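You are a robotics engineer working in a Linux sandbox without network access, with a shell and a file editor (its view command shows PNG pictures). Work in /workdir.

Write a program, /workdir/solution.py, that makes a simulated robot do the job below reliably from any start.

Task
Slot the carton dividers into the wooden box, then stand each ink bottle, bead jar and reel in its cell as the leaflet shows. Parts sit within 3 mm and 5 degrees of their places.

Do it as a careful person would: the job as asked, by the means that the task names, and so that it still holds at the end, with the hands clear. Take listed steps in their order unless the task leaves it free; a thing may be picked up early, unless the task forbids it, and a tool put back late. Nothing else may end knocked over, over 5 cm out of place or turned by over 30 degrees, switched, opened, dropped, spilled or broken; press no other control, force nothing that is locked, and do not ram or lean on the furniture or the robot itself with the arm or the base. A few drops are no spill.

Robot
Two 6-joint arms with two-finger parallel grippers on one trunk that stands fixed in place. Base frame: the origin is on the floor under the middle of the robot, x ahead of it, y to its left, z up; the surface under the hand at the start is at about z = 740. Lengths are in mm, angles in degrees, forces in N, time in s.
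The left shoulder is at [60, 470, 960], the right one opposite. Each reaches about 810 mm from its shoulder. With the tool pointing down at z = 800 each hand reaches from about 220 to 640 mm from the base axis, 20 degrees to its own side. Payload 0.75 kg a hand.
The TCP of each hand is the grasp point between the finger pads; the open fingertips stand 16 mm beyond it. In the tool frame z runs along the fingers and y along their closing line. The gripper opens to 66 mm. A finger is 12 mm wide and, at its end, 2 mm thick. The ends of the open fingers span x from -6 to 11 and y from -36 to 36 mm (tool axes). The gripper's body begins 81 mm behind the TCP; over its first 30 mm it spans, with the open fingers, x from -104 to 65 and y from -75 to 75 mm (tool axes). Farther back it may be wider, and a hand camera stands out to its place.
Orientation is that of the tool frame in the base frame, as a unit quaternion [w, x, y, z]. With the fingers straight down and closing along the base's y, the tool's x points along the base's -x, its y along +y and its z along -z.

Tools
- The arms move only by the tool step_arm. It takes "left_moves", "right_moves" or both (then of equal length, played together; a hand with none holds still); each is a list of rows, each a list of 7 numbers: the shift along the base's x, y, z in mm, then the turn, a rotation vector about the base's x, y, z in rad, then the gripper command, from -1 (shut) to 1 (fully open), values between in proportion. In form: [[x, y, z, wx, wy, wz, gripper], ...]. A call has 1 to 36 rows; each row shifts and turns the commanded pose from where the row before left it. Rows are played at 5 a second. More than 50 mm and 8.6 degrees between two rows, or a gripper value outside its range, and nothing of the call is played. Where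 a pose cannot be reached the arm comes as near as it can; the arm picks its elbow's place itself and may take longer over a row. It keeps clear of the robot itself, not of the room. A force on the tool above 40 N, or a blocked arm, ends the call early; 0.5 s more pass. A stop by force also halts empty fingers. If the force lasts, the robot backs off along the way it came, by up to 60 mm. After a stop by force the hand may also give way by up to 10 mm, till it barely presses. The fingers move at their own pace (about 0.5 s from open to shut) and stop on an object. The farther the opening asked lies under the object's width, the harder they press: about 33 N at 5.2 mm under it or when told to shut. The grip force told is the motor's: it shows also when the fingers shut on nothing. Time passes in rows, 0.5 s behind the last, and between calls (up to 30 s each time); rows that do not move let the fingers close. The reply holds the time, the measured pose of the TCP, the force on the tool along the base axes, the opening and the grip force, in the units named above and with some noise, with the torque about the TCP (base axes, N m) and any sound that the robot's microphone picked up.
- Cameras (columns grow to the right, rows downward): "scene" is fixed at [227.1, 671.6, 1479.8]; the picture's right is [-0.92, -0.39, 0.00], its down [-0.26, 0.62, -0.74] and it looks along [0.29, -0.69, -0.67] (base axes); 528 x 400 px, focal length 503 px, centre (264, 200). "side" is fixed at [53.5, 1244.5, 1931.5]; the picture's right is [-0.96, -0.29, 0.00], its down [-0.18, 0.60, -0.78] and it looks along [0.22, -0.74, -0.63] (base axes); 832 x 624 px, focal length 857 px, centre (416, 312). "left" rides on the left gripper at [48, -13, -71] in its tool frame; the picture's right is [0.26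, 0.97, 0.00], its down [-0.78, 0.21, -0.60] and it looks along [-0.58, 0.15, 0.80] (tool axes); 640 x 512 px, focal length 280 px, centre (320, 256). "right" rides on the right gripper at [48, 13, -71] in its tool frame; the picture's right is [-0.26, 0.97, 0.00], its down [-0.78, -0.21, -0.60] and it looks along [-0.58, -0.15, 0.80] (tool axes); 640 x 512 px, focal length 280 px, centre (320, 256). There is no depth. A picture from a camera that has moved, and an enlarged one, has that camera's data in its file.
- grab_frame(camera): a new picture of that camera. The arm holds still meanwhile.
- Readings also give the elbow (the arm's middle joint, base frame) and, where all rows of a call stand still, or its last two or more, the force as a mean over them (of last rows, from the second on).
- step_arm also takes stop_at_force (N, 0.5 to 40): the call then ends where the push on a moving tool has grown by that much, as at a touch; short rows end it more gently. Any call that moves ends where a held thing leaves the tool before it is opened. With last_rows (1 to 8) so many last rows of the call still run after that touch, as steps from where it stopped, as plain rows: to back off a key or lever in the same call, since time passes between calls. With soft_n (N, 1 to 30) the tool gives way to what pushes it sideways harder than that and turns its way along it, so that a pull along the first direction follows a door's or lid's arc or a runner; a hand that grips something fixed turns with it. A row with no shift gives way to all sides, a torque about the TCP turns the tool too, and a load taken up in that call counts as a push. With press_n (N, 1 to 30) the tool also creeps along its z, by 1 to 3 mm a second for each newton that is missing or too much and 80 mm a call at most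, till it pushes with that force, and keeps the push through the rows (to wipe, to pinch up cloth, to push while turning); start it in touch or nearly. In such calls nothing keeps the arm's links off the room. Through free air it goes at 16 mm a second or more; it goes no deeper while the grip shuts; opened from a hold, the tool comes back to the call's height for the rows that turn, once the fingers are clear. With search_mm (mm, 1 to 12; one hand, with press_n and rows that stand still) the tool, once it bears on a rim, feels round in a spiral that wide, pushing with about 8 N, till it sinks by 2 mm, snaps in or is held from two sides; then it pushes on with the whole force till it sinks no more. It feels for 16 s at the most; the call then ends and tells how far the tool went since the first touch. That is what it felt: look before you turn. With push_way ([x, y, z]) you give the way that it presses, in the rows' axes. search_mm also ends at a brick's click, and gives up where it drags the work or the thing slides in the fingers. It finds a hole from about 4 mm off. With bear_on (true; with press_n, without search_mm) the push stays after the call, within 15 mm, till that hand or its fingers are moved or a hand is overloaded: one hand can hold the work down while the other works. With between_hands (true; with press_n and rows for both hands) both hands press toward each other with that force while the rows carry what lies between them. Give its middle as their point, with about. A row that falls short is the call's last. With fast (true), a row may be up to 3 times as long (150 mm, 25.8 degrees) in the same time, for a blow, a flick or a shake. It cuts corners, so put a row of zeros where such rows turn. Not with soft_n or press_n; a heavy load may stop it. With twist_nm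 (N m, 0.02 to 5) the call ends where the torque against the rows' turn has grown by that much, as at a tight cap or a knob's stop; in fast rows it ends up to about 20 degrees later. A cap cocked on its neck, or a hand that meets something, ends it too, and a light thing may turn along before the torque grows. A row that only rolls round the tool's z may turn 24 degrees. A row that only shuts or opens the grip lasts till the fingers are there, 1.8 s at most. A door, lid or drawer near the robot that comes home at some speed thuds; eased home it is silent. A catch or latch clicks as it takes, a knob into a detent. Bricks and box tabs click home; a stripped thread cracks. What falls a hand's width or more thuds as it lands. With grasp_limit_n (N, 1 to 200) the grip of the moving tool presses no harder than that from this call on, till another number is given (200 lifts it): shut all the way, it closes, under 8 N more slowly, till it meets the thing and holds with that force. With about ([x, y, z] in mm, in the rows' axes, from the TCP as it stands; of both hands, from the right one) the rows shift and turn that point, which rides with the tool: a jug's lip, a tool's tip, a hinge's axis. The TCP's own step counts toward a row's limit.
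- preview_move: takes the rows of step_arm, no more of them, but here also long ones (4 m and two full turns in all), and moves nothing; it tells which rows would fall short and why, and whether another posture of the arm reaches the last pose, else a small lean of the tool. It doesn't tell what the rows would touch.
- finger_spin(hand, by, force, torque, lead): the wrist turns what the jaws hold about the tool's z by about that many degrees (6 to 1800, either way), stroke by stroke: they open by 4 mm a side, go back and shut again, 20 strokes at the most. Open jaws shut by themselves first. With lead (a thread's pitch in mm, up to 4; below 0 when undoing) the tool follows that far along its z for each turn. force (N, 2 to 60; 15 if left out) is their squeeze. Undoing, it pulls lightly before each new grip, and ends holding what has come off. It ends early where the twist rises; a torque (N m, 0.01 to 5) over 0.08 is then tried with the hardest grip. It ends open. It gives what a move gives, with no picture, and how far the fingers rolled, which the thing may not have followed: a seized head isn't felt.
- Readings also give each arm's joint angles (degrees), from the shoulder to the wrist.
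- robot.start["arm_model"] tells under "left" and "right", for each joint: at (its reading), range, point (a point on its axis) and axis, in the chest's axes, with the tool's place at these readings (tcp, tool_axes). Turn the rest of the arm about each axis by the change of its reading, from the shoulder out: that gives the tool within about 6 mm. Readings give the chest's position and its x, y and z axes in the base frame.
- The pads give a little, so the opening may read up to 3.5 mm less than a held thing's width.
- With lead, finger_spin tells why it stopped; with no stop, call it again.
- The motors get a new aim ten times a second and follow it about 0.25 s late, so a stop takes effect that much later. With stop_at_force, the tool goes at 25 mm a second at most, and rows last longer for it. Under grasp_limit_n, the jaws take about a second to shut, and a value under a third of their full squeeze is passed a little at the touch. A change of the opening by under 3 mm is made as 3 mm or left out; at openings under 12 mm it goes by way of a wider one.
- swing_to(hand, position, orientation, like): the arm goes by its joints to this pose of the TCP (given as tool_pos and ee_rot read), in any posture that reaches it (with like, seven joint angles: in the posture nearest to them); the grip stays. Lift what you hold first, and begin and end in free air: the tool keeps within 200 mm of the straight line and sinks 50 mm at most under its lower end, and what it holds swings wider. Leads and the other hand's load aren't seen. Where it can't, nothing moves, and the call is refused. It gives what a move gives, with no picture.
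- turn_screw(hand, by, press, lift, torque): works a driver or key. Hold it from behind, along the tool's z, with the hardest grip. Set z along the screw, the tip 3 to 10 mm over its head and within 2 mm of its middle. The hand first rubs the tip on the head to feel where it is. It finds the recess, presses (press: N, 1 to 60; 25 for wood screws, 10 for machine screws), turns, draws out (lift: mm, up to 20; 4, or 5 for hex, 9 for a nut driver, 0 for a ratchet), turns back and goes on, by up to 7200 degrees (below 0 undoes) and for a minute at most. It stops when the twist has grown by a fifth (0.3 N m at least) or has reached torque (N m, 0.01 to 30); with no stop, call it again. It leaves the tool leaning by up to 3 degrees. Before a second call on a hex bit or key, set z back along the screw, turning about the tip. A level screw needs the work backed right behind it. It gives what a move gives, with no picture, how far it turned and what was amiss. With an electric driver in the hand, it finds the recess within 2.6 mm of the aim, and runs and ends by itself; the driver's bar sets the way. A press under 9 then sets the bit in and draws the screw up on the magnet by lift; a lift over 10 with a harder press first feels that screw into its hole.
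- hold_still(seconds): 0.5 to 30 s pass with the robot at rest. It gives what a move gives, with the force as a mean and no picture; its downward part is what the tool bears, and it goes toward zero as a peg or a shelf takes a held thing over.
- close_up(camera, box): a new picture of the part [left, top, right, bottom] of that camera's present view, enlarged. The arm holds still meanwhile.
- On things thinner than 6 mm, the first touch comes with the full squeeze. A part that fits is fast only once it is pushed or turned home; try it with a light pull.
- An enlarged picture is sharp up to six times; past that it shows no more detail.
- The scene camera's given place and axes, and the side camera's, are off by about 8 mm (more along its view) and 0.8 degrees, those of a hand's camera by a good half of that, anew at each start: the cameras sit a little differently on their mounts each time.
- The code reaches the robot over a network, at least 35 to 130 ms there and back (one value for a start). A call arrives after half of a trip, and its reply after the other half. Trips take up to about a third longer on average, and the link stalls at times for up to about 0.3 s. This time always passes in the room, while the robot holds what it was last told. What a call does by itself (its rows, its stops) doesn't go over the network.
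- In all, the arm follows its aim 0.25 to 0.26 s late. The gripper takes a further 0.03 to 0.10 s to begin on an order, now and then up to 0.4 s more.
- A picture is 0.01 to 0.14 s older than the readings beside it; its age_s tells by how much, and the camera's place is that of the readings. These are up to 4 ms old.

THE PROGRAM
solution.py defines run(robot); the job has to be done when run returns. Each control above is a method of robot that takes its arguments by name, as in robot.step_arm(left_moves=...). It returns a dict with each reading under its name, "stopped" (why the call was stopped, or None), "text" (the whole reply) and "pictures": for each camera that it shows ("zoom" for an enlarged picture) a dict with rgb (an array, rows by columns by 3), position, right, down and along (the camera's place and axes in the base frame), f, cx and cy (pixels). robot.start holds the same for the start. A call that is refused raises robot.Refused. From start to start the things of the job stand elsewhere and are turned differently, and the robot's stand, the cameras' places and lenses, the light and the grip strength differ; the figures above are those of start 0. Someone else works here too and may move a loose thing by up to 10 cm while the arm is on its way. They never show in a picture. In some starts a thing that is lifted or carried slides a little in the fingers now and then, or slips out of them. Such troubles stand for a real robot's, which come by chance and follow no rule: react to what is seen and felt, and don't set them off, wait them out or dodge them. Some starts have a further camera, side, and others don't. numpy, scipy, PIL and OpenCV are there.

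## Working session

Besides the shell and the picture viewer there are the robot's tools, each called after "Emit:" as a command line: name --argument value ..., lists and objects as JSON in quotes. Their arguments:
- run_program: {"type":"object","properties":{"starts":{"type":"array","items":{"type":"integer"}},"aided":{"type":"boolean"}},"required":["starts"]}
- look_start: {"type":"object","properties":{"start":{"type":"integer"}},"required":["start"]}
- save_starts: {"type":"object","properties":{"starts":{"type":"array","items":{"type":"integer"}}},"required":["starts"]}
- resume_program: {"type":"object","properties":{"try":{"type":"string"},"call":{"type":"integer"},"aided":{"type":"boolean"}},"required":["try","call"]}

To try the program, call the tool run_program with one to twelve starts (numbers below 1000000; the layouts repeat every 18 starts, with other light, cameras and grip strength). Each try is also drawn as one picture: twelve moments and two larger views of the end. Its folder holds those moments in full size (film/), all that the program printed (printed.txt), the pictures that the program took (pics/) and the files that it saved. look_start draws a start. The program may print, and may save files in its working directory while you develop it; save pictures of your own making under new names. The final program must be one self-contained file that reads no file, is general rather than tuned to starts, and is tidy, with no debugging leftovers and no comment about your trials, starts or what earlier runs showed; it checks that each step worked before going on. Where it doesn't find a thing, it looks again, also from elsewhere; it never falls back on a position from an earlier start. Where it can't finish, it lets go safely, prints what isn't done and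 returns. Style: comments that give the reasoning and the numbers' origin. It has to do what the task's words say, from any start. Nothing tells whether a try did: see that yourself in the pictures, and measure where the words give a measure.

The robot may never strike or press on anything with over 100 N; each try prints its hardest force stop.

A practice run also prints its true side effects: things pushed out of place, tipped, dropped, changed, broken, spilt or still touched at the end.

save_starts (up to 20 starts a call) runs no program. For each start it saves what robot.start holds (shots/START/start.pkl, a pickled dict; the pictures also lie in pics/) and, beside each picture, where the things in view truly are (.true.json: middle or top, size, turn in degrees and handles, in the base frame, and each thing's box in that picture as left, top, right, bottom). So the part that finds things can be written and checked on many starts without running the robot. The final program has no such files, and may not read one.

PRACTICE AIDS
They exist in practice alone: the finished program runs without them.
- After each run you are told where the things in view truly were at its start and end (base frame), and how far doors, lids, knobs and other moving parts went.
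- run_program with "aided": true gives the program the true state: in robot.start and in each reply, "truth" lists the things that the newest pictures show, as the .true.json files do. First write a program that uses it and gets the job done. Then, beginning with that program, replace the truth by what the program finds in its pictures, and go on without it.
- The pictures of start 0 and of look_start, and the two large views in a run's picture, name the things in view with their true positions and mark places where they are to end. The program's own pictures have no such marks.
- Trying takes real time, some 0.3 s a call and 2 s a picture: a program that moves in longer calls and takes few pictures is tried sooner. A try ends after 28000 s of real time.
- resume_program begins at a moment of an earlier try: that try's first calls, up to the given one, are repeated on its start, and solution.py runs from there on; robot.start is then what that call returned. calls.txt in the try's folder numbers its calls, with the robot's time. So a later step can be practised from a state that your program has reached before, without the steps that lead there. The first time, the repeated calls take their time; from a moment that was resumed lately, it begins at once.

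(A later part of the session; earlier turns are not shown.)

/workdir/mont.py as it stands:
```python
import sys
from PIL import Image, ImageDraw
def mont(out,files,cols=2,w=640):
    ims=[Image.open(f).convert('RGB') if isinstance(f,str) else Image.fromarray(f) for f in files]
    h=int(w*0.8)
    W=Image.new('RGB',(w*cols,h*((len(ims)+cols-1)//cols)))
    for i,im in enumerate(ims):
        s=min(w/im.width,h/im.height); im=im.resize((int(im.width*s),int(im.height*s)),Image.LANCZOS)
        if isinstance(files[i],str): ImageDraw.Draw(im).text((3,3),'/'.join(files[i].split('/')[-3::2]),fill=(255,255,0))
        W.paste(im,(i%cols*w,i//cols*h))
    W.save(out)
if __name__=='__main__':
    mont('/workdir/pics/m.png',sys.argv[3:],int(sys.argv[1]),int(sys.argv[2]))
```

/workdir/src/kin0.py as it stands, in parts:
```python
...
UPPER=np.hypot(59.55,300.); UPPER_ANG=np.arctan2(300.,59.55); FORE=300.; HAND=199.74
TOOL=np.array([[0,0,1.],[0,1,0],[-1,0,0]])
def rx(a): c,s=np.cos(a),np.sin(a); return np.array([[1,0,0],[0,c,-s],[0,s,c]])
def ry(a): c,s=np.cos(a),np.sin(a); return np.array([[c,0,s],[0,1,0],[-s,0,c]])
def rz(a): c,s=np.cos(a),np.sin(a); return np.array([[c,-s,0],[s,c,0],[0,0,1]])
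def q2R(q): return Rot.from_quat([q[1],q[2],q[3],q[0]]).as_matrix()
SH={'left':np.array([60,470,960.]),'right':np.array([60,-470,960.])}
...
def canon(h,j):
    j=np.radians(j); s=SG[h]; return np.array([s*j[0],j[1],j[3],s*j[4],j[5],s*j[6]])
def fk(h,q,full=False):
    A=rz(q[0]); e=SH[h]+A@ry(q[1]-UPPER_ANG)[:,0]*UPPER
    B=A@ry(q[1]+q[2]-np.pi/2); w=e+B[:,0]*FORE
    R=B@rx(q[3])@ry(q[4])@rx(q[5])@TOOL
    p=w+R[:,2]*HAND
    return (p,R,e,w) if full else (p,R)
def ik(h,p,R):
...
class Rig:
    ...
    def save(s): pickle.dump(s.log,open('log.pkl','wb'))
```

Emit:
run_program --starts '[0,2,3,13,16,17]'

```text
start 0: the program ran to its end; ended at 65 s after 82 calls; force stops 0; side effects: none; picture: runs/005_start0/film.png
truly, at the start (base frame, mm): long divider middle [565.0, 245.0, 760.0], turned -90.0 degrees; long divider middle [605.0, 245.0, 760.0], turned -90.0 degrees; short divider middle [445.0, 245.0, 760.0], turned -90.0 degrees; short divider middle [485.0, 245.0, 760.0], turned -90.0 degrees; short divider middle [525.0, 245.0, 760.0], turned -90.0 degrees; red ink bottle middle [661.0, -35.0, 778.0], turned 47.0 degrees; yellow ink bottle middle [328.0, -10.0, 769.0], turned 44.0 degrees; green ink bottle middle [623.0, -328.0, 778.0], turned 136.0 degrees; blue ink bottle middle [507.0, -339.0, 778.0], turned 79.0 degrees; pink bead jar middle [408.0, -285.0, 772.0], turned 169.0 degrees; teal bead jar middle [681.0, 141.0, 772.0], turned -166.0 degrees; purple bead jar middle [651.0, -133.0, 772.0], turned 159.0 degrees; orange bead jar middle [635.0, 84.0, 772.0], turned 15.0 degrees; white thread reel middle [648.0, -197.0, 775.0], turned 157.0 degrees; brown thread reel middle [532.0, -235.0, 775.0], turned 127.0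 degrees; grey thread reel middle [685.0, -364.0, 775.0], turned -20.0 degrees
truly, at the end (base frame, mm): long divider middle [565.0, 245.0, 760.0], turned -90.0 degrees; long divider middle [605.0, 245.0, 760.0], turned -90.0 degrees; short divider middle [445.0, 245.0, 760.0], turned -90.0 degrees; short divider middle [485.0, 245.0, 760.0], turned -90.0 degrees; short divider middle [525.0, 245.0, 760.0], turned -90.0 degrees; red ink bottle middle [661.0, -35.0, 778.0], turned 47.0 degrees; yellow ink bottle middle [328.0, -10.0, 769.0], turned 44.0 degrees; green ink bottle middle [623.0, -328.0, 778.0], turned 136.0 degrees; blue ink bottle middle [507.0, -339.0, 778.0], turned 79.0 degrees; pink bead jar middle [408.0, -285.0, 772.0], turned 169.0 degrees; teal bead jar middle [681.0, 141.0, 772.0], turned -166.0 degrees; purple bead jar middle [651.0, -133.0, 772.0], turned 159.0 degrees; orange bead jar middle [635.0, 84.0, 772.0], turned 15.0 degrees; white thread reel middle [648.0, -197.0, 775.0], turned 157.0 degrees; brown thread reel middle [532.0, -235.0, 775.0], turned 127.0 degrees; grey thread reel middle [685.0, -364.0, 775.0], turned -20.0 degrees

start 2: the program ran to its end; ended at 64 s after 82 calls; force stops 0; side effects: none; picture: runs/005_start2/film.png
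truly, at the start (base frame, mm): long divider middle [565.0, 345.0, 760.0], turned -90.0 degrees; long divider middle [605.0, 345.0, 760.0], turned -90.0 degrees; short divider middle [445.0, 345.0, 760.0], turned -90.0 degrees; short divider middle [485.0, 345.0, 760.0], turned -90.0 degrees; short divider middle [525.0, 345.0, 760.0], turned -90.0 degrees; red ink bottle middle [669.0, -140.0, 778.0], turned -46.0 degrees; yellow ink bottle middle [340.0, -92.0, 756.0], turned 87.0 degrees; green ink bottle middle [625.0, -333.0, 756.0], turned -180.0 degrees; blue ink bottle middle [610.0, -225.0, 778.0], turned -92.0 degrees; pink bead jar middle [466.0, -279.0, 772.0], turned 48.0 degrees; teal bead jar middle [500.0, -118.0, 772.0], turned -18.0 degrees; purple bead jar middle [631.0, 108.0, 772.0], turned 16.0 degrees; orange bead jar middle [631.0, 216.0, 772.0], turned -155.0 degrees; white thread reel middle [556.0, -61.0, 775.0], turned 87.0 degrees; brown thread reel middle [670.0, 34.0, 775.0], turned 131.0 degrees; grey thread reel middle [539.0, -262.0, 775.0], turned 33.0 degrees
truly, at the end (base frame, mm): long divider middle [565.0, 345.0, 760.0], turned -90.0 degrees; long divider middle [605.0, 345.0, 760.0], turned -90.0 degrees; short divider middle [445.0, 345.0, 760.0], turned -90.0 degrees; short divider middle [485.0, 345.0, 760.0], turned -90.0 degrees; short divider middle [525.0, 345.0, 760.0], turned -90.0 degrees; red ink bottle middle [669.0, -140.0, 778.0], turned -46.0 degrees; yellow ink bottle middle [340.0, -92.0, 756.0], turned 87.0 degrees; green ink bottle middle [625.0, -333.0, 756.0], turned -180.0 degrees; blue ink bottle middle [610.0, -225.0, 778.0], turned -92.0 degrees; pink bead jar middle [466.0, -279.0, 772.0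], turned 48.0 degrees; teal bead jar middle [500.0, -118.0, 772.0], turned -18.0 degrees; purple bead jar middle [631.0, 108.0, 772.0], turned 16.0 degrees; orange bead jar middle [631.0, 216.0, 772.0], turned -155.0 degrees; white thread reel middle [556.0, -61.0, 775.0], turned 87.0 degrees; brown thread reel middle [670.0, 34.0, 775.0], turned 131.0 degrees; grey thread reel middle [539.0, -262.0, 775.0], turned 33.0 degrees

start 3: the program ran to its end; ended at 69 s after 82 calls; force stops 0; side effects: none; picture: runs/005_start3/film.png
truly, at the start (base frame, mm): long divider middle [565.0, 245.0, 760.0], turned -90.0 degrees; long divider middle [605.0, 245.0, 760.0], turned -90.0 degrees; short divider middle [445.0, 245.0, 760.0], turned -90.0 degrees; short divider middle [485.0, 245.0, 760.0], turned -90.0 degrees; short divider middle [525.0, 245.0, 760.0], turned -90.0 degrees; red ink bottle middle [634.0, -244.0, 778.0], turned -15.0 degrees; yellow ink bottle middle [351.0, -138.0, 756.0], turned 87.0 degrees; green ink bottle middle [569.0, -440.0, 756.0], turned -180.0 degrees; blue ink bottle middle [509.0, -365.0, 778.0], turned -109.0 degrees; pink bead jar middle [343.0, -285.0, 757.0], turned 92.0 degrees; teal bead jar middle [672.0, -145.0, 772.0], turned 135.0 degrees; purple bead jar middle [510.0, -237.0, 772.0], turned -90.0 degrees; orange bead jar middle [658.0, 116.0, 772.0], turned 60.0 degrees; white thread reel middle [659.0, -78.0, 775.0], turned 58.0 degrees; brown thread reel middle [510.0, -175.0, 775.0], turned -90.0 degrees; grey thread reel middle [654.0, -366.0, 775.0], turned 155.0 degrees
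truly, at the end (base frame, mm): long divider middle [565.0, 245.0, 760.0], turned -90.0 degrees; long divider middle [605.0, 245.0, 760.0], turned -90.0 degrees; short divider middle [445.0, 245.0, 760.0], turned -90.0 degrees; short divider middle [485.0, 245.0, 760.0], turned -90.0 degrees; short divider middle [525.0, 245.0, 760.0], turned -90.0 degrees; red ink bottle middle [634.0, -244.0, 778.0], turned -15.0 degrees; yellow ink bottle middle [351.0, -138.0, 756.0], turned 87.0 degrees; green ink bottle middle [569.0, -440.0, 756.0], turned -180.0 degrees; blue ink bottle middle [509.0, -365.0, 778.0], turned -109.0 degrees; pink bead jar middle [343.0, -285.0, 757.0], turned 92.0 degrees; teal bead jar middle [672.0, -145.0, 772.0], turned 135.0 degrees; purple bead jar middle [510.0, -237.0, 772.0], turned -90.0 degrees; orange bead jar middle [658.0, 116.0, 772.0], turned 60.0 degrees; white thread reel middle [659.0, -78.0, 775.0], turned 58.0 degrees; brown thread reel middle [510.0, -175.0, 775.0], turned -90.0 degrees; grey thread reel middle [654.0, -366.0, 775.0], turned 155.0 degrees

start 13: the program ran to its end; ended at 66 s after 82 calls; force stops 0; side effects: none; picture: runs/005_start13/film.png
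truly, at the start (base frame, mm): long divider middle [565.0, 345.0, 760.0], turned -90.0 degrees; long divider middle [605.0, 345.0, 760.0], turned -90.0 degrees; short divider middle [445.0, 345.0, 760.0], turned -90.0 degrees; short divider middle [485.0, 345.0, 760.0], turned -90.0 degrees; short divider middle [525.0, 345.0, 760.0], turned -90.0 degrees; red ink bottle middle [653.0, 55.0, 778.0], turned -155.0 degrees; yellow ink bottle middle [282.0, 55.0, 769.0], turned -106.0 degrees; green ink bottle middle [634.0, -239.0, 778.0], turned -106.0 degrees; blue ink bottle middle [560.0, -152.0, 778.0], turned -165.0 degrees; pink bead jar middle [351.0, -282.0, 757.0], turned -90.0 degrees; teal bead jar middle [665.0, -38.0, 772.0], turned -40.0 degrees; purple bead jar middle [510.0, -137.0, 772.0], turned -90.0 degrees; orange bead jar middle [673.0, 200.0, 772.0], turned -32.0 degrees; white thread reel middle [650.0, -137.0, 775.0], turned -90.0 degrees; brown thread reel middle [510.0, -75.0, 775.0], turned -90.0 degrees; grey thread reel middle [593.0, -334.0, 756.0], turned -180.0 degrees
truly, at the end (base frame, mm): long divider middle [565.0, 345.0, 760.0], turned -90.0 degrees; long divider middle [605.0, 345.0, 760.0], turned -90.0 degrees; short divider middle [445.0, 345.0, 760.0], turned -90.0 degrees; short divider middle [485.0, 345.0, 760.0], turned -90.0 degrees; short divider middle [525.0, 345.0, 760.0], turned -90.0 degrees; red ink bottle middle [653.0, 55.0, 778.0], turned -155.0 degrees; yellow ink bottle middle [282.0, 55.0, 769.0], turned -106.0 degrees; green ink bottle middle [634.0, -239.0, 778.0], turned -106.0 degrees; blue ink bottle middle [560.0, -152.0, 778.0], turned -165.0 degrees; pink bead jar middle [351.0, -282.0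, 757.0], turned -90.0 degrees; teal bead jar middle [665.0, -38.0, 772.0], turned -40.0 degrees; purple bead jar middle [510.0, -137.0, 772.0], turned -90.0 degrees; orange bead jar middle [673.0, 200.0, 772.0], turned -32.0 degrees; white thread reel middle [650.0, -137.0, 775.0], turned -90.0 degrees; brown thread reel middle [510.0, -75.0, 775.0], turned -90.0 degrees; grey thread reel middle [593.0, -334.0, 756.0], turned -180.0 degrees

start 16: the program ran to its end; ended at 66 s after 82 calls; force stops 0; side effects: none; picture: runs/005_start16/film.png
truly, at the start (base frame, mm): long divider middle [565.0, 145.0, 760.0], turned -90.0 degrees; long divider middle [605.0, 145.0, 760.0], turned -90.0 degrees; short divider middle [445.0, 145.0, 760.0], turned -90.0 degrees; short divider middle [485.0, 145.0, 760.0], turned -90.0 degrees; short divider middle [525.0, 145.0, 760.0], turned -90.0 degrees; red ink bottle middle [604.0, -256.0, 778.0], turned 52.0 degrees; yellow ink bottle middle [399.0, -220.0, 778.0], turned 73.0 degrees; green ink bottle middle [599.0, -458.0, 778.0], turned -173.0 degrees; blue ink bottle middle [526.0, -439.0, 778.0], turned -170.0 degrees; pink bead jar middle [429.0, -311.0, 772.0], turned 64.0 degrees; teal bead jar middle [665.0, -242.0, 772.0], turned 36.0 degrees; purple bead jar middle [506.0, -262.0, 772.0], turned 162.0 degrees; orange bead jar middle [662.0, -162.0, 772.0], turned 33.0 degrees; white thread reel middle [509.0, -345.0, 775.0], turned 78.0 degrees; brown thread reel middle [599.0, 16.0, 775.0], turned -57.0 degrees; grey thread reel middle [655.0, -403.0, 775.0], turned -27.0 degrees
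truly, at the end (base frame, mm): long divider middle [565.0, 145.0, 760.0], turned -90.0 degrees; long divider middle [605.0, 145.0, 760.0], turned -90.0 degrees; short divider middle [445.0, 145.0, 760.0], turned -90.0 degrees; short divider middle [485.0, 145.0, 760.0], turned -90.0 degrees; short divider middle [525.0, 145.0, 760.0], turned -90.0 degrees; red ink bottle middle [604.0, -256.0, 778.0], turned 52.0 degrees; yellow ink bottle middle [399.0, -220.0, 778.0], turned 73.0 degrees; green ink bottle middle [599.0, -458.0, 778.0], turned -173.0 degrees; blue ink bottle middle [526.0, -439.0, 778.0], turned -170.0 degrees; pink bead jar middle [429.0, -311.0, 772.0], turned 64.0 degrees; teal bead jar middle [665.0, -242.0, 772.0], turned 36.0 degrees; purple bead jar middle [506.0, -262.0, 772.0], turned 162.0 degrees; orange bead jar middle [662.0, -162.0, 772.0], turned 33.0 degrees; white thread reel middle [509.0, -345.0, 775.0], turned 78.0 degrees; brown thread reel middle [599.0, 16.0, 775.0], turned -57.0 degrees; grey thread reel middle [655.0, -403.0, 775.0], turned -27.0 degrees

start 17: the program ran to its end; ended at 66 s after 82 calls; force stops 0; side effects: none; picture: runs/005_start17/film.png
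truly, at the start (base frame, mm): long divider middle [565.0, 245.0, 760.0], turned -90.0 degrees; long divider middle [605.0, 245.0, 760.0], turned -90.0 degrees; short divider middle [445.0, 245.0, 760.0], turned -90.0 degrees; short divider middle [485.0, 245.0, 760.0], turned -90.0 degrees; short divider middle [525.0, 245.0, 760.0], turned -90.0 degrees; red ink bottle middle [682.0, -151.0, 778.0], turned -147.0 degrees; yellow ink bottle middle [305.0, -112.0, 769.0], turned -47.0 degrees; green ink bottle middle [632.0, -331.0, 778.0], turned 107.0 degrees; blue ink bottle middle [528.0, -329.0, 778.0], turned -54.0 degrees; pink bead jar middle [315.0, -307.0, 763.0], turned 0.0 degrees; teal bead jar middle [666.0, -60.0, 772.0], turned 39.0 degrees; purple bead jar middle [510.0, -237.0, 772.0], turned -90.0 degrees; orange bead jar middle [614.0, -157.0, 772.0], turned 144.0 degrees; white thread reel middle [650.0, -237.0, 775.0], turned -90.0 degrees; brown thread reel middle [510.0, -175.0, 775.0], turned -90.0 degrees; grey thread reel middle [734.0, -359.0, 756.0], turned -91.0 degrees
truly, at the end (base frame, mm): long divider middle [565.0, 245.0, 760.0], turned -90.0 degrees; long divider middle [605.0, 245.0, 760.0], turned -90.0 degrees; short divider middle [445.0, 245.0, 760.0], turned -90.0 degrees; short divider middle [485.0, 245.0, 760.0], turned -90.0 degrees; short divider middle [525.0, 245.0, 760.0], turned -90.0 degrees; red ink bottle middle [682.0, -151.0, 778.0], turned -147.0 degrees; yellow ink bottle middle [305.0, -112.0, 769.0], turned -47.0 degrees; green ink bottle middle [632.0, -331.0, 778.0], turned 107.0 degrees; blue ink bottle middle [528.0, -329.0, 778.0], turned -54.0 degrees; pink bead jar middle [315.0, -307.0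, 763.0], turned 0.0 degrees; teal bead jar middle [666.0, -60.0, 772.0], turned 39.0 degrees; purple bead jar middle [510.0, -237.0, 772.0], turned -90.0 degrees; orange bead jar middle [614.0, -157.0, 772.0], turned 144.0 degrees; white thread reel middle [650.0, -237.0, 775.0], turned -90.0 degrees; brown thread reel middle [510.0, -175.0, 775.0], turned -90.0 degrees; grey thread reel middle [734.0, -359.0, 756.0], turned -91.0 degrees
```

```bash
cd /workdir; ls -d runs/*; ls -l --time-style=full-iso runs/*/log.pkl
```

```text
runs/002_start1
runs/003_start0
runs/004_start0
runs/005_start0
runs/005_start13
runs/005_start16
runs/005_start17
runs/005_start2
runs/005_start3
-rw-r--r-- 1 agent agent 105229 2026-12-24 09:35:37.802187042 +0000 runs/005_start0/log.pkl
-rw-r--r-- 1 agent agent 105235 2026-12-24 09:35:11.489929173 +0000 runs/005_start13/log.pkl
-rw-r--r-- 1 agent agent 105325 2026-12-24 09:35:10.733929207 +0000 runs/005_start16/log.pkl
-rw-r--r-- 1 agent agent 105312 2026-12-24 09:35:38.364399441 +0000 runs/005_start17/log.pkl
-rw-r--r-- 1 agent agent 105171 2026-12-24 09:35:10.301929227 +0000 runs/005_start2/log.pkl
-rw-r--r-- 1 agent agent 105292 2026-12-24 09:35:11.501929173 +0000 runs/005_start3/log.pkl
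```

```bash
cd /workdir; cat > dev.py <<'E'
import numpy as np, pickle, json, glob, cv2, sys
from PIL import Image
from mont import mont
np.set_printoptions(suppress=True,linewidth=170,precision=2)
def loadpic(path):
    m=json.load(open(path[:-4]+'.json')); m={k:np.array(v) if isinstance(v,list) else v for k,v in m.items()}
    m['rgb']=np.array(Image.open(path).convert('RGB')); m['path']=path; return m
def picn(run,n,cam='*'): return loadpic(glob.glob(f'{run}/pics/{n:03d}_{cam}.png')[0])
def rect(rgb,C,R,f,cx,cy,z,x0,x1,y0,y1,res):
    X,Y=np.meshgrid(np.arange(x0,x1,res),np.arange(y0,y1,res),indexing='ij')
    P=(np.stack([X,Y,np.full_like(X,z)],-1)-C)@R
    w=np.maximum(P[...,2],1e-3)
    return cv2.remap(rgb,(P[...,0]/w*f+cx-.5).astype('f4'),(P[...,1]/w*f+cy-.5).astype('f4'),cv2.INTER_LINEAR)
def rectp(p,*a): return rect(p['rgb'],p['position'],np.stack([p['right'],p['down'],p['along']],1),p['f'],p['cx'],p['cy'],*a)
def show(im): Image.fromarray(im).save('/workdir/pics/m.png')
E
python3 -c "
from dev import *
L=pickle.load(open('runs/005_start0/log.pkl','rb'))
print([(l['n'],l['cam'],l['tag']) for l in L if l['kind']=='pic'])
ims=[rectp(picn('runs/005_start0',n),749,330.,760,-450,450,0.6) for n in (2,3)]
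show(np.vstack(ims))
"
```

```text
[(2, 'left', ''), (3, 'right', ''), (5, 'left', 'fing'), (6, 'right', 'fing'), (8, 'left', 'fing'), (9, 'right', 'fing'), (11, 'left', 'fing'), (12, 'right', 'fing'), (14, 'left', 'fing'), (15, 'right', 'fing'), (17, 'left', ''), (18, 'right', ''), (20, 'left', ''), (21, 'right', ''), (23, 'left', ''), (24, 'right', ''), (26, 'left', ''), (27, 'right', ''), (29, 'left', ''), (30, 'right', ''), (32, 'left', ''), (33, 'right', ''), (35, 'left', ''), (36, 'right', ''), (38, 'left', ''), (39, 'right', ''), (41, 'right', 'tri'), (44, 'right', 'tri'), (47, 'right', 'tri'), (50, 'right', 'tri'), (53, 'right', 'tri'), (56, 'right', 'tri'), (59, 'right', 'tri'), (62, 'right', 'tri'), (65, 'right', 'tri'), (68, 'right', 'tri'), (70, 'right', ''), (71, 'right', ''), (73, 'right', ''), (75, 'right', ''), (77, 'right', ''), (80, 'left', ''), (82, 'left', '')]
```

View /workdir/pics/m.png

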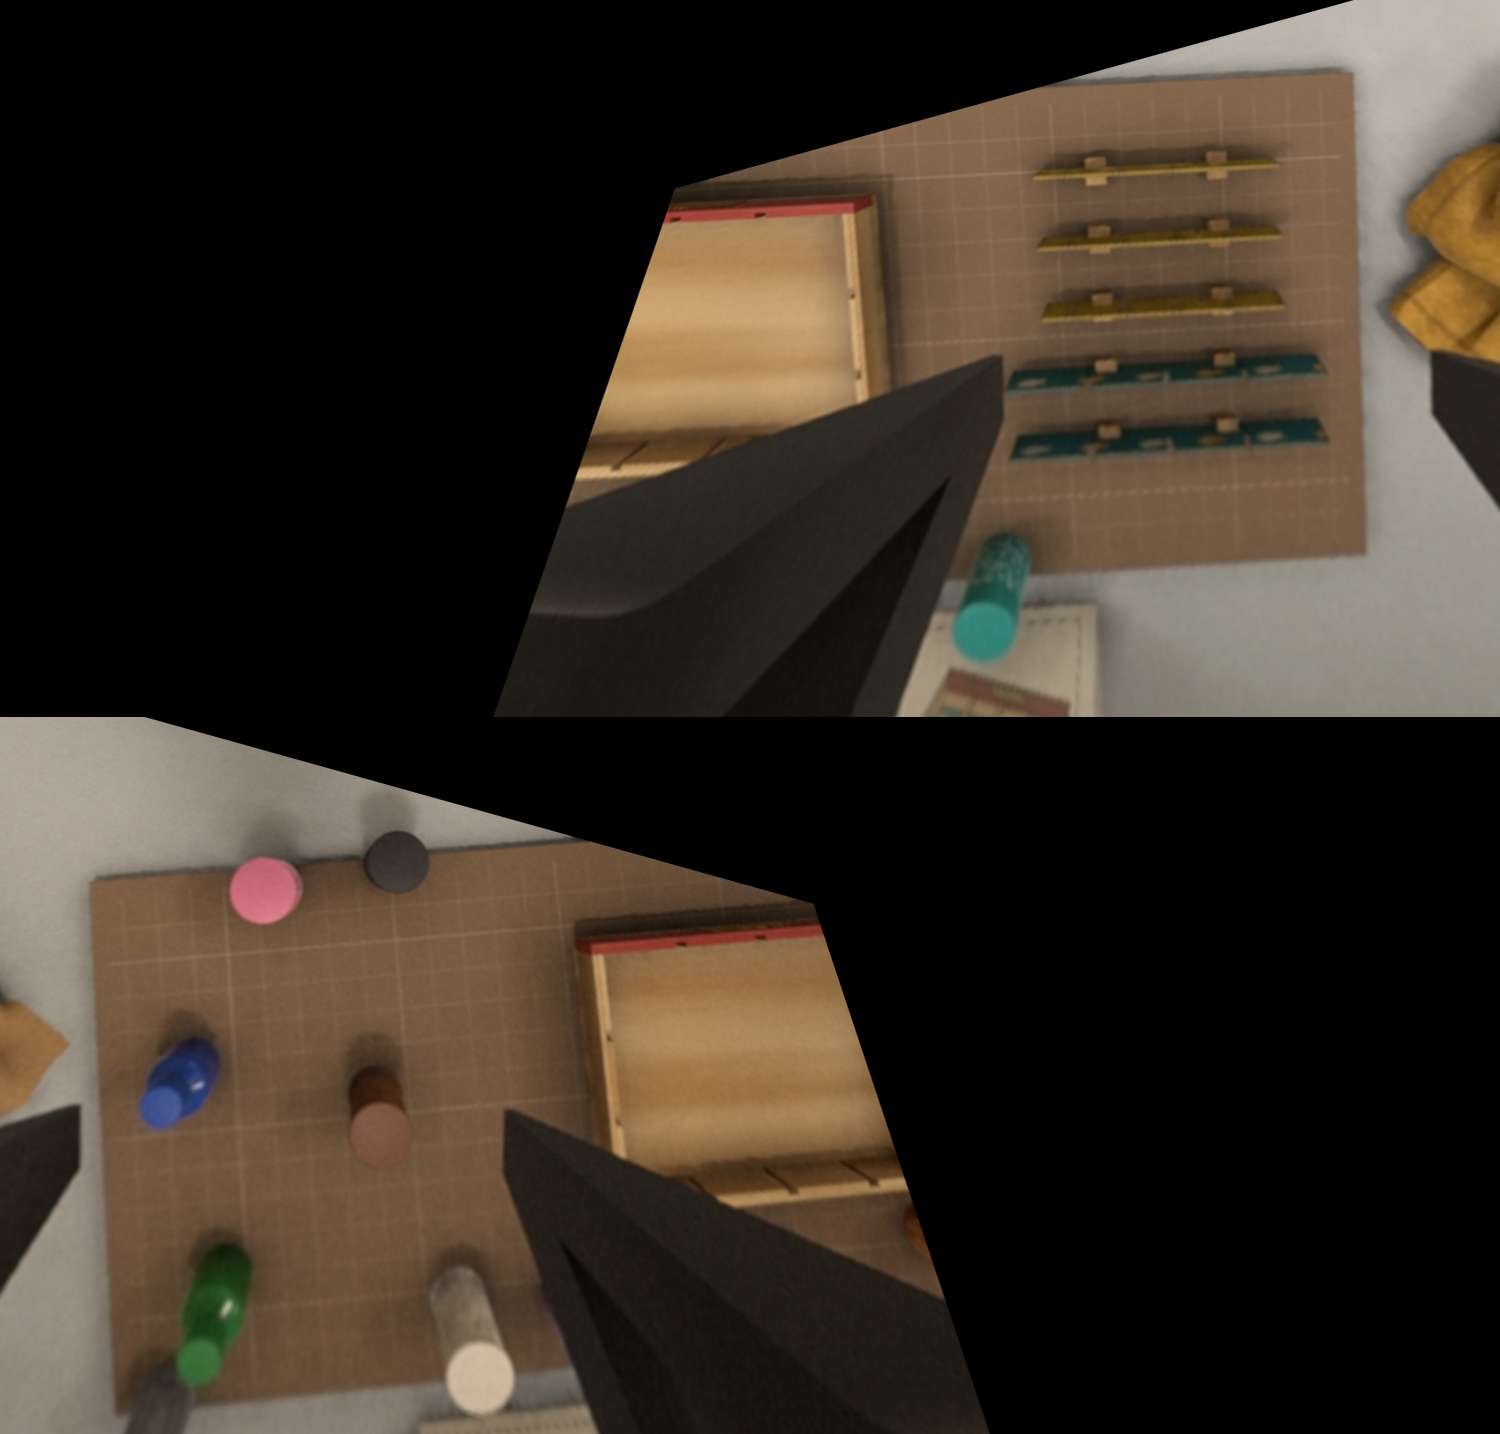

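```bash
cd /workdir; cat > exp/grid.py <<'E'
import sys; sys.path.insert(0,'/workdir')
from dev import *
exec(open('/workdir/src/kin0.py').read())
class Cam:
    def __init__(s,p):
        s.C=np.array(p['position'],float); U,_,V=np.linalg.svd(np.stack([p['right'],p['down'],p['along']],1)); s.R=U@V
        s.C0,s.R0=s.C.copy(),s.R.copy()
        s.f,s.c=p['f'],np.array([p['cx'],p['cy']])-.5; s.rgb=p['rgb']; s.log=np.log(s.rgb.astype('f4')+8)
    def px(s,P):
        X=(P-s.C)@s.R; return X[...,:2]/np.maximum(X[...,2:],1e-3)*s.f+s.c
    def inside(s,uv,m=2): return (uv[...,0]>m)&(uv[...,1]>m)&(uv[...,0]<s.rgb.shape[1]-1-m)&(uv[...,1]<s.rgb.shape[0]-1-m)
    def ray(s,uv): d=np.concatenate([(uv-s.c)/s.f,np.ones(uv.shape[:-1]+(1,))],-1)@s.R.T; return d/np.linalg.norm(d,axis=-1,keepdims=True)
    def onz(s,uv,z): d=s.ray(np.array(uv,float)); return s.C+d*((z-s.C[2])/d[...,2:])
    def nudge(s,d): s.C=s.C+d[:3]; s.R=Rot.from_rotvec(d[3:]).as_matrix()@s.R
    def rect(s,*a): return rect(s.rgb,s.C,s.R,s.f,s.c[0]+.5,s.c[1]+.5,*a)
def samp(im,uv):
    u=np.clip(uv,-1e4,1e4).astype('f4').reshape(len(uv),-1,2)
    o=cv2.remap(im,u,None,cv2.INTER_LINEAR); return o.reshape(uv.shape[:-1]+im.shape[2:])
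blur=lambda im,s: cv2.GaussianBlur(im,(0,0),s)
M=[(x,y+10,1,0) for x in range(-120,121,20) for y in range(-360,360,20)]+[(x+10,y,0,1) for x in range(-140,140,20) for y in range(-360,361,20)]
M=np.array(M,float); GP=np.c_[M[:,:2],np.zeros(len(M))]; GN=np.c_[M[:,2:],np.zeros(len(M))]; GT=GN[:,[1,0,2]]
def ridge(c):
    L=c.log.mean(2); b=blur(c.log,1.5)
    rg=b[...,0]-b[...,1]; gb=b[...,1]-b[...,2]
    g=b.mean(2); gm=np.hypot(cv2.Sobel(g,5,1,0),cv2.Sobel(g,5,0,1))/8
    ok=(rg>0.16)&(rg<0.45)&(gb>0.08)&(gb<0.42)&(gm<0.035)
    ok=cv2.erode(ok.astype('u1'),np.ones((5,5))).astype('f4')
    c.ok=ok; c.hp=np.clip(blur(L,0.8)-blur(L,2.5),-.05,.05)*ok; c.brown=rg+gb
def profiles(c,mat,half,step):
    P=GP+mat; uv=c.px(P); a=c.px(P+GN)-uv; t=c.px(P+GT)-uv
    res=np.abs(a[:,0]*t[:,1]-a[:,1]*t[:,0])/np.linalg.norm(t,axis=1)
    k=c.inside(uv,5)&(res>0.45); k[k]=samp(c.ok,uv[k])>0.5
    o=np.arange(-half,half+1e-6,step); l=np.linspace(-9,9,25)
    S=c.px(P[k,None,None]+o[:,None,None]*GN[k,None,None]+l[:,None]*GT[k,None,None])
    pr=samp(c.hp,S).mean(2); cov=samp(c.ok,S).mean((1,2))
    d=P[k]-c.C; n=GN[k].copy(); n[:,2]=-(d*GN[k]).sum(1)/d[:,2]
    J=np.c_[n,np.cross(d,n)]   # shift of the back-projected point per camera nudge
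    return o,pr,J,res[k],cov,k
def coarse(c,mat,sp,sr):
    rng=np.random.default_rng(0)
    for it,sc in enumerate((1,.35)):
        o,pr,J,res,cov,k=profiles(c,mat,10,.25)
        pk=pr.argmax(1); w=np.clip(pr.max(1),0,.012)**2; z=w*np.exp(2j*np.pi*o[pk]/20); ax=GN[k,0]>0
        D=rng.normal(size=(3000,6))*np.r_[0,0,sp,sr,sr,sr]*sc
        for s2 in (.3,.12,.05,.02):
            E=np.exp(2j*np.pi/20*(D@J.T)); A=E[:,ax]@z[ax]; B=E[:,~ax]@z[~ax]; s=abs(A)+abs(B)
            b=s.argmax(); d=D[b].copy(); d[0]=-np.angle(A[b])*10/np.pi; d[1]=-np.angle(B[b])*10/np.pi; q=s[b]/w.sum()
            D=np.repeat(D[np.argsort(-s)[:20]],40,0); D=D+rng.normal(size=D.shape)*np.r_[0,0,sp,sr,sr,sr]*sc*s2
        c.nudge(d)
    return q
def lattice(c,mat,n=3):
    e=[((sx*150,y),(sx,0)) for sx in(-1,1) for y in range(-370,371,10)]+[((x,sy*380),(0,sy)) for sy in(-1,1) for x in range(-140,141,10)]
    P=np.array([a+(0,) for a,b in e],float)+mat; N=np.array([b+(0,) for a,b in e],float); best=[]
    for i in range(-n,n+1):
        for j in range(-n,n+1):
            d=np.array([i*20.,j*20,0]); a=c.px(P-d-5*N); b=c.px(P-d+8*N); k=c.inside(a)&c.inside(b)
            s=((samp(c.ok,a[k])>.5)&(samp(c.brown,a[k])-samp(c.brown,b[k])>.25)&(samp(c.log,b[k])[:,2]>samp(c.log,a[k])[:,2]+.1)).sum() if k.any() else 0
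            best.append((s-np.linalg.norm(c.C+d-c.C0)/10,i,j))
    best.sort(reverse=True); c.C=c.C+[best[0][1]*20,best[0][2]*20,0]; return best[0][0]-best[1][0]
def fine(c,mat):
    for half in (3,1.5,1.5):
        o,pr,J,res,cov,k=profiles(c,mat,half,.1)
        pk=pr.argmax(1); g=(pk>0)&(pk<len(o)-1)&(pr.max(1)>.003)&(cov>.8)
        w=np.clip(pr-pr.max(1,keepdims=True)*.6,0,None)+1e-12; off=(w*o).sum(1)/w.sum(1)
        A=J[g]*res[g,None]; b=-off[g]*res[g]; d=np.zeros(6)
        for s in (2,1,.6,.4,.3,.3):
            W=1/(1+((A@d-b)/s)**2)**2; H=(A.T*W)@A+np.diag([1e-4]*3+[1]*3); d=np.linalg.solve(H,(A.T*W)@b)
        c.nudge(d)
    r=A@d-b; c.dbg=(np.flatnonzero(k)[g],r,res[g]); c.H=H/.2**2
    return g.sum(),(abs(r)<.4).sum(),np.median(abs(r))*1.48,np.sqrt(np.diag(np.linalg.inv(c.H)))
OFF={0:0,1:50,2:100,3:0,4:0,5:-50,6:0,7:0,8:0,9:0,10:100,11:-50,12:0,13:100,14:50,15:0,16:-100,17:0}
def solve(run,n,s):
    mat=np.array([540,-10+OFF[s%18],749.])
    c=Cam(picn(run,n)); ridge(c); q=coarse(c,mat,8,.05); m=lattice(c,mat); f=fine(c,mat); c.stat=(q,m)+f; return c
if __name__=='__main__':
  for s in map(int,sys.argv[1:]):
    run=f'runs/005_start{s}'; L=pickle.load(open(run+'/log.pkl','rb')); out={}
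    for l in L:
        if l['kind']!='pic' or l['tag']=='fing': continue
        c=solve(run,l['n'],s); q,m,n,ni,sd,sig=c.stat
        out[l['n']]=dict(C=c.C,R=c.R,C0=c.C0,R0=c.R0,H=c.H,stat=c.stat,dbg=c.dbg)
        if len(sys.argv)==2: print(l['n'],l['cam'][0],'q%.2f m%.0f n%d/%d sd%.2f'%(q,m,ni,n,sd),(c.C-c.C0).round(1),np.degrees(Rot.from_matrix(c.R@c.R0.T).as_rotvec()),'%.2f %.2f'%(sig[:3].max(),np.degrees(sig[3:].max())))
    pickle.dump(out,open(run+'/poses.pkl','wb'))
E
time python3 exp/grid.py 0
```

```text
2 l q0.96 m1 n167/178 sd0.12 [-5.8  4.  -5.9] [ 0.92 -2.94 -2.81] 0.25 0.04
3 r q0.98 m2 n244/260 sd0.13 [-4.2 -0.2  1.4] [ 1.29  3.78 -4.59] 0.24 0.04Traceback (most recent call last):
  File "/workdir/exp/grid.py", line 80, in <module>
    c=solve(run,l['n'],s); q,m,n,ni,sd,sig=c.stat
  File "/workdir/exp/grid.py", line 74, in solve
    c=Cam(picn(run,n)); ridge(c); q=coarse(c,mat,8,.05); m=lattice(c,mat); f=fine(c,mat); c.stat=(q,m)+f; return c
          ~~~~^^^^^^^
  File "/workdir/dev.py", line 8, in picn
    def picn(run,n,cam='*'): return loadpic(glob.glob(f'{run}/pics/{n:03d}_{cam}.png')[0])
                                            ~~~~~~~~~~~~~~~~~~~~~~~~~~~~~~~~~~~~~~~~~~^^^
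IndexError: list index out of range

real	0m2.824s
user	0m2.293s
sys	0m0.275s
```

```bash
cd /workdir; ls runs/005_start0/pics/*.png | xargs -n1 basename | tr '\n' ' '; cat >> dev.py <<'E'
def picn(run,n,cam='*'):
    L=[l['n'] for l in pickle.load(open(run+'/log.pkl','rb')) if l['kind']=='pic']
    F=[f for f in sorted(glob.glob(f'{run}/pics/*.png'),key=lambda f:int(f.split('/')[-1].split('_')[0])) if '/000_' not in f]
    return loadpic(F[L.index(n)])
E
time python3 exp/grid.py 0
```

```text
000_left.png 000_right.png 000_scene.png 000_side.png 002_left.png 003_right.png 005_zoom.png 006_zoom.png 009_zoom.png 010_zoom.png 012_zoom.png 013_zoom.png 015_zoom.png 016_zoom.png 018_left.png 019_right.png 022_left.png 023_right.png 025_left.png 026_right.png 029_left.png 030_right.png 032_left.png 033_right.png 035_left.png 036_right.png 039_left.png 040_right.png 042_left.png 043_right.png 045_right.png 049_right.png 052_right.png 055_right.png 059_right.png 062_right.png 065_right.png 068_right.png 072_right.png 075_right.png 077_right.png 078_right.png 081_right.png 083_right.png 086_right.png 090_left.png 092_left.png 2 l q0.96 m1 n167/178 sd0.12 [-5.8  4.  -5.9] [ 0.92 -2.94 -2.81] 0.25 0.04
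3 r q0.98 m2 n244/260 sd0.13 [-4.2 -0.2  1.4] [ 1.29  3.78 -4.59] 0.24 0.04
17 l q0.99 m1 n128/132 sd0.09 [-6.5  4.  -6.6] [ 1.1  -2.85 -2.66] 0.27 0.06
18 r q0.98 m2 n215/224 sd0.10 [-3.6 -2.5  1.7] [ 1.77  3.59 -4.12] 0.26 0.05
20 l q0.99 m2 n86/87 sd0.06 [-4.1  2.  -3.4] [ 1.44 -3.17 -3.15] 0.16 0.04
21 r q0.93 m1 n125/133 sd0.11 [-3.7 -1.8 -2. ] [ 2.65  3.92 -5.52] 0.13 0.05
23 l q1.00 m2 n51/51 sd0.07 [-4.7 -0.2 -0.6] [ 1.9  -3.52 -2.73] 0.32 0.12
24 r q0.98 m1 n59/59 sd0.12 [-0.6 -3.4 -3.5] [ 3.64  4.6  -4.97] 0.24 0.10
26 l q0.93 m1 n176/178 sd0.11 [-4.6 -1.1 -3. ] [ 0.53 -2.99 -3.31] 0.09 0.03
27 r q0.91 m1 n225/234 sd0.11 [-4.  -4.7 -3.4] [ 2.12  3.79 -5.61] 0.08 0.02
29 l q0.99 m4 n177/177 sd0.09 [-7.9 -3.8 -0.5] [ 0.75 -2.68 -3.48] 0.10 0.02
30 r q0.95 m1 n214/218 sd0.10 [-0.  -6.5 -7. ] [ 2.75  4.07 -5.55] 0.11 0.03
32 l q0.97 m10 n274/283 sd0.10 [-12.   -3.9  -0.5] [ 1.23 -2.63 -3.24] 0.12 0.02
33 r q0.96 m1 n304/314 sd0.13 [ 4.6 -6.1 -6.8] [ 3.08  4.6  -4.95] 0.12 0.03
35 l q1.00 m15 n89/89 sd0.06 [-6.2  5.2 -5.5] [ 0.91 -2.66 -3.56] 0.15 0.03
36 r q1.00 m2 n149/152 sd0.10 [-4.2  0.7  1.2] [ 1.3   3.51 -6.  ] 0.13 0.03
38 l q0.99 m2 n119/120 sd0.07 [-4.2  1.  -3. ] [ 1.6  -3.55 -2.66] 0.12 0.03
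39 r q0.75 m0 n135/159 sd0.14 [16.7 -1.  -1.6] [ 3.21  4.44 -4.94] 0.11 0.04
41 r q0.78 m1 n78/147 sd0.54 [-6.1 -0.  -2.7] [ 3.24  3.76 -5.4 ] 0.23 0.06
44 r q0.76 m1 n143/159 sd0.12 [-3.3 -1.1 -1.4] [ 3.16  4.46 -4.9 ] 0.10 0.03
47 r q0.76 m0 n137/155 sd0.11 [-3.4 -1.1 -1.1] [ 3.08  4.52 -4.91] 0.10 0.03
50 r q0.71 m1 n137/158 sd0.11 [-3.3 -1.  -1.6] [ 3.11  4.47 -4.9 ] 0.10 0.03
53 r q0.74 m1 n128/154 sd0.13 [16.6 -1.  -1.5] [ 3.18  4.45 -4.91] 0.11 0.03
56 r q0.73 m0 n140/159 sd0.11 [-3.4 -0.8 -1.7] [ 3.23  4.41 -4.97] 0.09 0.03
59 r q0.75 m0 n133/145 sd0.11 [-3.4 -1.  -1.8] [ 3.29  4.39 -4.96] 0.10 0.03
62 r q0.72 m0 n131/145 sd0.09 [-3.  -1.1 -2. ] [ 3.27  4.29 -5.  ] 0.10 0.03
65 r q0.74 m0 n134/144 sd0.11 [-3.4 -1.3 -1.6] [ 3.18  4.4  -4.96] 0.10 0.03
68 r q0.76 m0 n124/143 sd0.12 [16.7 -1.1 -1.5] [ 3.13  4.46 -4.93] 0.11 0.04
70 r q0.99 m0 n97/99 sd0.09 [ 2.8 -7.1 -5.5] [ 2.67  3.43 -6.19] 0.19 0.06
71 r q1.00 m0 n102/103 sd0.10 [ 2.7 -7.2 -5.5] [ 2.68  3.37 -6.19] 0.19 0.06
73 r q0.90 m1 n184/209 sd0.12 [-1.7 -4.4 -0.7] [ 1.12  4.52 -4.75] 0.08 0.02
75 r q0.73 m0 n105/123 sd0.15 [-0.1 -4.9 -2.8] [ 1.54  5.11 -4.86] 0.15 0.03
77 r q0.94 m0 n206/225 sd0.14 [ 7.2 -5.4 -7. ] [ 1.59  5.26 -4.44] 0.10 0.02
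80 l q0.93 m1 n123/136 sd0.09 [-6.8 -0.3 -4.9] [ 0.32 -3.56 -2.75] 0.10 0.02
82 l q0.81 m1 n109/118 sd0.10 [-6.6 -2.  -1.9] [ 0.59 -3.91 -2.67] 0.10 0.02
real	0m14.331s
user	0m20.842s
sys	0m1.105s
```

```bash
cd /workdir; python3 exp/grid.py 2 3 13 16 17; cat > exp/calib.py <<'E'
import sys; sys.path.insert(0,'/workdir/exp')
from grid import *
from scipy.optimize import least_squares
def chain(h,q):
    A=rz(q[0]); s=SH[h]; e=s+A@ry(q[1]-UPPER_ANG)[:,0]*UPPER
    B=A@ry(q[1]+q[2]-np.pi/2); w=e+B[:,0]*FORE; Cc=B@rx(q[3]); R=Cc@ry(q[4])@rx(q[5])@TOOL
    pts=np.array([s,s,e,w,w,w]); ax=np.array([A[:,2],A[:,1],A[:,1],B[:,0],Cc[:,1],R[:,2]])
    return pts,ax,w+R[:,2]*HAND,R
def grav(h,q):
    pts,ax,p,R=chain(h,q); s,e,w=pts[1],pts[2],pts[3]
    M=[(0.8,s+.7*(e-s),2),(0.79,e+.35*(w-e),3),(0.32,e+.84*(w-e),4),(0.41,w+46*R[:,2],5),(0.7,w+110*R[:,2]-20*R[:,0],6)]
    t=np.zeros(6)
    for m,c,k in M: t[:k]+=(np.cross(c-pts[:k],[0,0,-9.81e-3*m])*ax[:k]).sum(1)
    return t
def readq(h,r,P=None):
    q0=canon(h,r[h+'_joint angles']); p0=np.array(r[h+'_tool_pos']); R0=q2R(r[h+'_ee_rot']); e0=np.array(r[h+'_elbow'])
    def f(q):
        p,R,e,w=fk(h,q,True); return np.r_[(q-q0)/.0005,(p-p0)/.1,(e-e0)/.1,Rot.from_matrix(R@R0.T).as_rotvec()/.001]
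    s=least_squares(f,q0); return s.x,s.fun
def data(s,h):
    run=f'runs/005_start{s}'; L=pickle.load(open(run+'/log.pkl','rb')); P=pickle.load(open(run+'/poses.pkl','rb')); D=[]
    for l in L:
        if l['n'] in P and l['kind']=='pic' and l['cam']==h:
            d=P[l['n']]; d['q'],d['qres']=readq(h,l['r']); d['n']=l['n']; d['tag']=l['tag']
            d['C'][:2]-=np.round((d['C']-d['C0'])[:2]/20)*20
            p,R=fk(h,d['q']); d['mp']=R.T@(d['C0']-p); d['mR']=R.T@d['R0']
            if d['stat'][4]<.25: D.append(d)
    mp=np.median([d['mp'] for d in D],0); mR=Rot.from_matrix([d['mR'] for d in D]).mean().as_matrix()
    for d in D:
        R=d['R0']@mR.T; d['qc']=ik(h,d['C0']-R@mp,R)
    return D,mp,mR
if __name__=='__main__':
  for s in (0,2,3,13,16,17):
    for h in SH:
        D,mp,mR=data(s,h)
        for d in D: d['g']=grav(h,d['qc'])
        sig=np.r_[[.07]*6,[.01]*3,[.05]*3,[5]*3,[.01]*3,[.01]*3,[1e-5]*3]
        def res(x):
            o=[]
            for d in D:
                p,R=fk(h,d['qc']+x[:6]+x[6:12]*d['g']); B=Rot.from_rotvec(x[21:]).as_matrix()
                C=SH[h]+x[18:21]+B@(p+R@(mp+x[12:15])-SH[h]); Rc=B@R@Rot.from_rotvec(x[15:18]).as_matrix()@mR
                o.append(np.r_[C-d['C'],np.degrees(Rot.from_matrix(Rc@d['R'].T).as_rotvec())])
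            return np.array(o)
        r=least_squares(lambda x:np.r_[(res(x*sig)/[.3,.3,.3,.08,.08,.08]).ravel(),x],np.zeros(24),loss='soft_l1'); x=r.x*sig; e=res(x)
        print(s,h[0],len(D),'rms',np.sqrt((e**2).mean(0)),'off',np.degrees(x[:6]),'c',np.degrees(x[7:12]),'m',x[12:15],np.degrees(x[15:18]))
        if s==0:
            print(mp,mR.T.round(4).tolist(),np.std([d['mp'] for d in D],0)); print('qres',np.sqrt(np.mean([d['qres']**2 for d in D],0)))
            if h=='right':
                for d,a in zip(D,e): print(d['n'],a,np.degrees(d['qc']))
E
python3 exp/calib.py
```

```text
0 l 11 rms [5.79 1.27 0.72 0.12 0.14 0.12] off [-0.79 -2.86  1.95  1.85 -3.3   1.81] c [ 0.08  0.33  0.37 -0.47 -2.29] m [-1.61  0.13  3.95] [-0.3  -0.37  0.04]
[ 47.56 -13.31 -71.08] [[0.2549, 0.967, -0.0001], [-0.7761, 0.2045, -0.5965], [-0.5768, 0.1521, 0.8026]] [0.46 0.68 0.27]
qres [1.02 1.17 0.85 0.72 0.73 0.31 0.81 1.05 0.96 2.37 2.89 2.19 0.56 0.8  0.64]
0 r 23 rms [0.79 0.31 0.27 0.1  0.13 0.15] off [-1.04  0.59  0.19  3.34  2.75  3.31] c [-0.01 -0.21 -0.39  0.19  3.83] m [ 2.8  -2.54  2.32] [0.16 0.01 0.08]
[ 47.52  12.06 -69.94] [[-0.2583, 0.9661, -0.0007], [-0.7747, -0.2076, -0.5973], [-0.5771, -0.1537, 0.802]] [0.6  0.52 0.27]
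qres [1.03 0.98 0.93 0.8  0.68 0.5  0.78 1.14 0.82 2.72 3.17 2.75 0.89 1.02 0.99]
3 [-0.02 -0.31  0.79  0.14  0.03 -0.01] [29.26 18.   76.91  0.52 85.45 29.86]
18 [-1.16 -0.31 -0.19  0.01  0.02 -0.1 ] [23.82 42.97 45.54  0.63 92.02 20.06]
21 [ 0.1  -0.21  0.3  -0.07  0.09 -0.06] [23.75 31.91 82.9   1.49 46.89 -1.12]
24 [-0.68 -0.44 -0.61 -0.17 -0.08 -0.16] [25.01 35.84 81.51  3.37 23.88 -3.13]
27 [-0.31  0.35 -0.34 -0.06 -0.06 -0.04] [ 24.94  31.61  83.06   1.37  57.76 -60.97]
30 [-0.58  0.29  0.2  -0.1  -0.15  0.05] [  25.02   24.37   90.61    0.37   48.36 -120.16]
33 [-0.86 -0.4   0.13 -0.01 -0.22 -0.07] [  28.28   26.86   82.08   -0.97   43.89 -164.09]
36 [ 1.09  0.55 -0.12 -0.04  0.18 -0.03] [ 25.52  16.32 104.73   0.58  59.23  39.37]
39 [ 0.05 -0.11 -0.18  0.03 -0.03  0.04] [ 19.3   30.5   87.13  19.22  43.33 -41.35]
44 [ 0.11  0.02 -0.27  0.06 -0.02  0.04] [ 19.48  31.35  86.15  19.96  43.92 -41.38]
47 [ 0.17  0.05 -0.34  0.08 -0.03  0.06] [ 19.92  31.94  85.45  20.43  44.66 -40.85]
50 [ 0.11 -0.09  0.    0.07  0.01  0.05] [ 19.91  31.91  85.46  20.17  44.23 -40.82]
53 [ 0.15 -0.21 -0.12  0.03 -0.01  0.04] [ 19.49  31.91  85.73  20.06  43.9  -41.76]
56 [ 0.11 -0.43 -0.14  0.02 -0.01  0.06] [ 18.94  31.86  86.26  19.69  43.3  -42.53]
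59 [ 0.16 -0.26 -0.12  0.01 -0.03  0.03] [ 18.5   31.43  86.76  19.35  42.8  -42.91]
62 [-0.33 -0.13  0.12 -0.02  0.06  0.05] [ 18.52  31.34  86.82  19.01  43.46 -42.18]
65 [ 0.07  0.19 -0.11  0.06 -0.01  0.06] [ 18.77  31.4   86.37  19.69  44.02 -41.77]
68 [ 0.02 -0.01 -0.06  0.07 -0.02  0.05] [ 19.38  31.39  86.15  19.9   44.15 -41.22]
70 [-0.13  0.12  0.09 -0.15 -0.37 -0.48] [ 41.18  31.61  83.8  -41.32  33.33  59.79]
71 [-0.03  0.17  0.13 -0.17 -0.31 -0.48] [ 41.18  31.61  83.8  -41.33  33.33  59.82]
73 [-1.52  0.39 -0.12  0.14  0.01 -0.05] [41.57 42.31 57.6   1.44 65.94 -0.83]
75 [-1.31  0.46 -0.07  0.09  0.02 -0.1 ] [43.97 45.98 61.79  1.78 42.66 -1.54]
77 [-2.4  -0.54  0.18  0.24 -0.22 -0.06] [  44.2    45.85   53.27   -0.86   55.19 -159.34]
2 l 11 rms [7.75 1.64 1.24 0.14 0.09 0.06] off [-0.25  1.12 -1.17  3.25 -0.72  3.05] c [ 0.    0.03 -0.26  0.14  0.  ] m [-0.1  -1.44 -3.92] [-0.   -0.38  0.07]
2 r 23 rms [0.26 0.37 0.25 0.05 0.05 0.03] off [ 0.26 -0.49  0.86  0.59  0.62 -0.53] c [ 0.01 -0.11  0.13  0.16 -0.64] m [0.46 0.69 4.42] [-0.11  0.35 -0.02]
3 l 11 rms [1.87 0.65 0.54 0.05 0.08 0.09] off [ 0.38 -2.08  2.16 -0.75 -1.95  0.24] c [ 0.06  0.1  -0.25 -0.32  0.27] m [-2.12 -0.41 -0.53] [-0.48  0.21  0.02]
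3 r 24 rms [0.89 4.75 0.31 0.3  0.13 0.11] off [ 1.08 -1.37  0.34 -1.03 -0.96 -2.75] c [ 0.07  0.11  0.07 -0.42 -3.53] m [0.92 4.9  2.6 ] [ 0.59 -0.17 -0.08]
13 l 11 rms [3.66 6.07 1.92 0.06 0.07 0.1 ] off [ 0.53 -0.59 -0.4  -2.56 -2.22  1.14] c [-0.07  0.31  1.22 -0.01 -1.17] m [ 5.67 -4.61  3.85] [-0.27  0.26  0.05]
13 r 24 rms [0.3  0.35 0.17 0.09 0.06 0.04] off [ 0.28 -0.17  0.32  0.37  1.27  1.51] c [ 0.   -0.07  0.1   0.01 -0.17] m [ 1.29  3.48 -0.44] [ 0.04 -0.19  0.  ]
16 l 11 rms [10.11  7.39  0.36  0.08  0.08  0.09] off [ 0.57 -0.84  1.54 -0.73  0.03  0.27] c [ 0.05 -0.13 -0.58  0.01 -0.6 ] m [ 5.61 -0.95 -4.31] [-0.26 -0.32  0.01]
16 r 24 rms [1.75 0.73 0.58 0.18 0.35 0.08] off [ 0.1   2.05 -3.24 -0.03  3.81 -1.71] c [-0.06  0.19 -1.06 -0.    5.46] m [-0.47 -1.61 -2.02] [ 0.02  0.4  -0.02]
17 l 11 rms [7.52 1.66 0.82 0.21 0.08 0.09] off [ 0.86  1.04 -1.1  -0.01 -1.32  0.56] c [-0.01  0.04 -0.25  0.17  0.91] m [ 1.42 -0.2  -9.5 ] [-0.16  0.38  0.01]
17 r 16 rms [0.28 0.53 0.38 0.07 0.05 0.06] off [-0.24 -0.87  1.9   2.31  0.12  0.95] c [ 0.02 -0.23  0.25  0.25 -0.62] m [-2.34  2.18  6.23] [-0.07 -0.23 -0.01]
```

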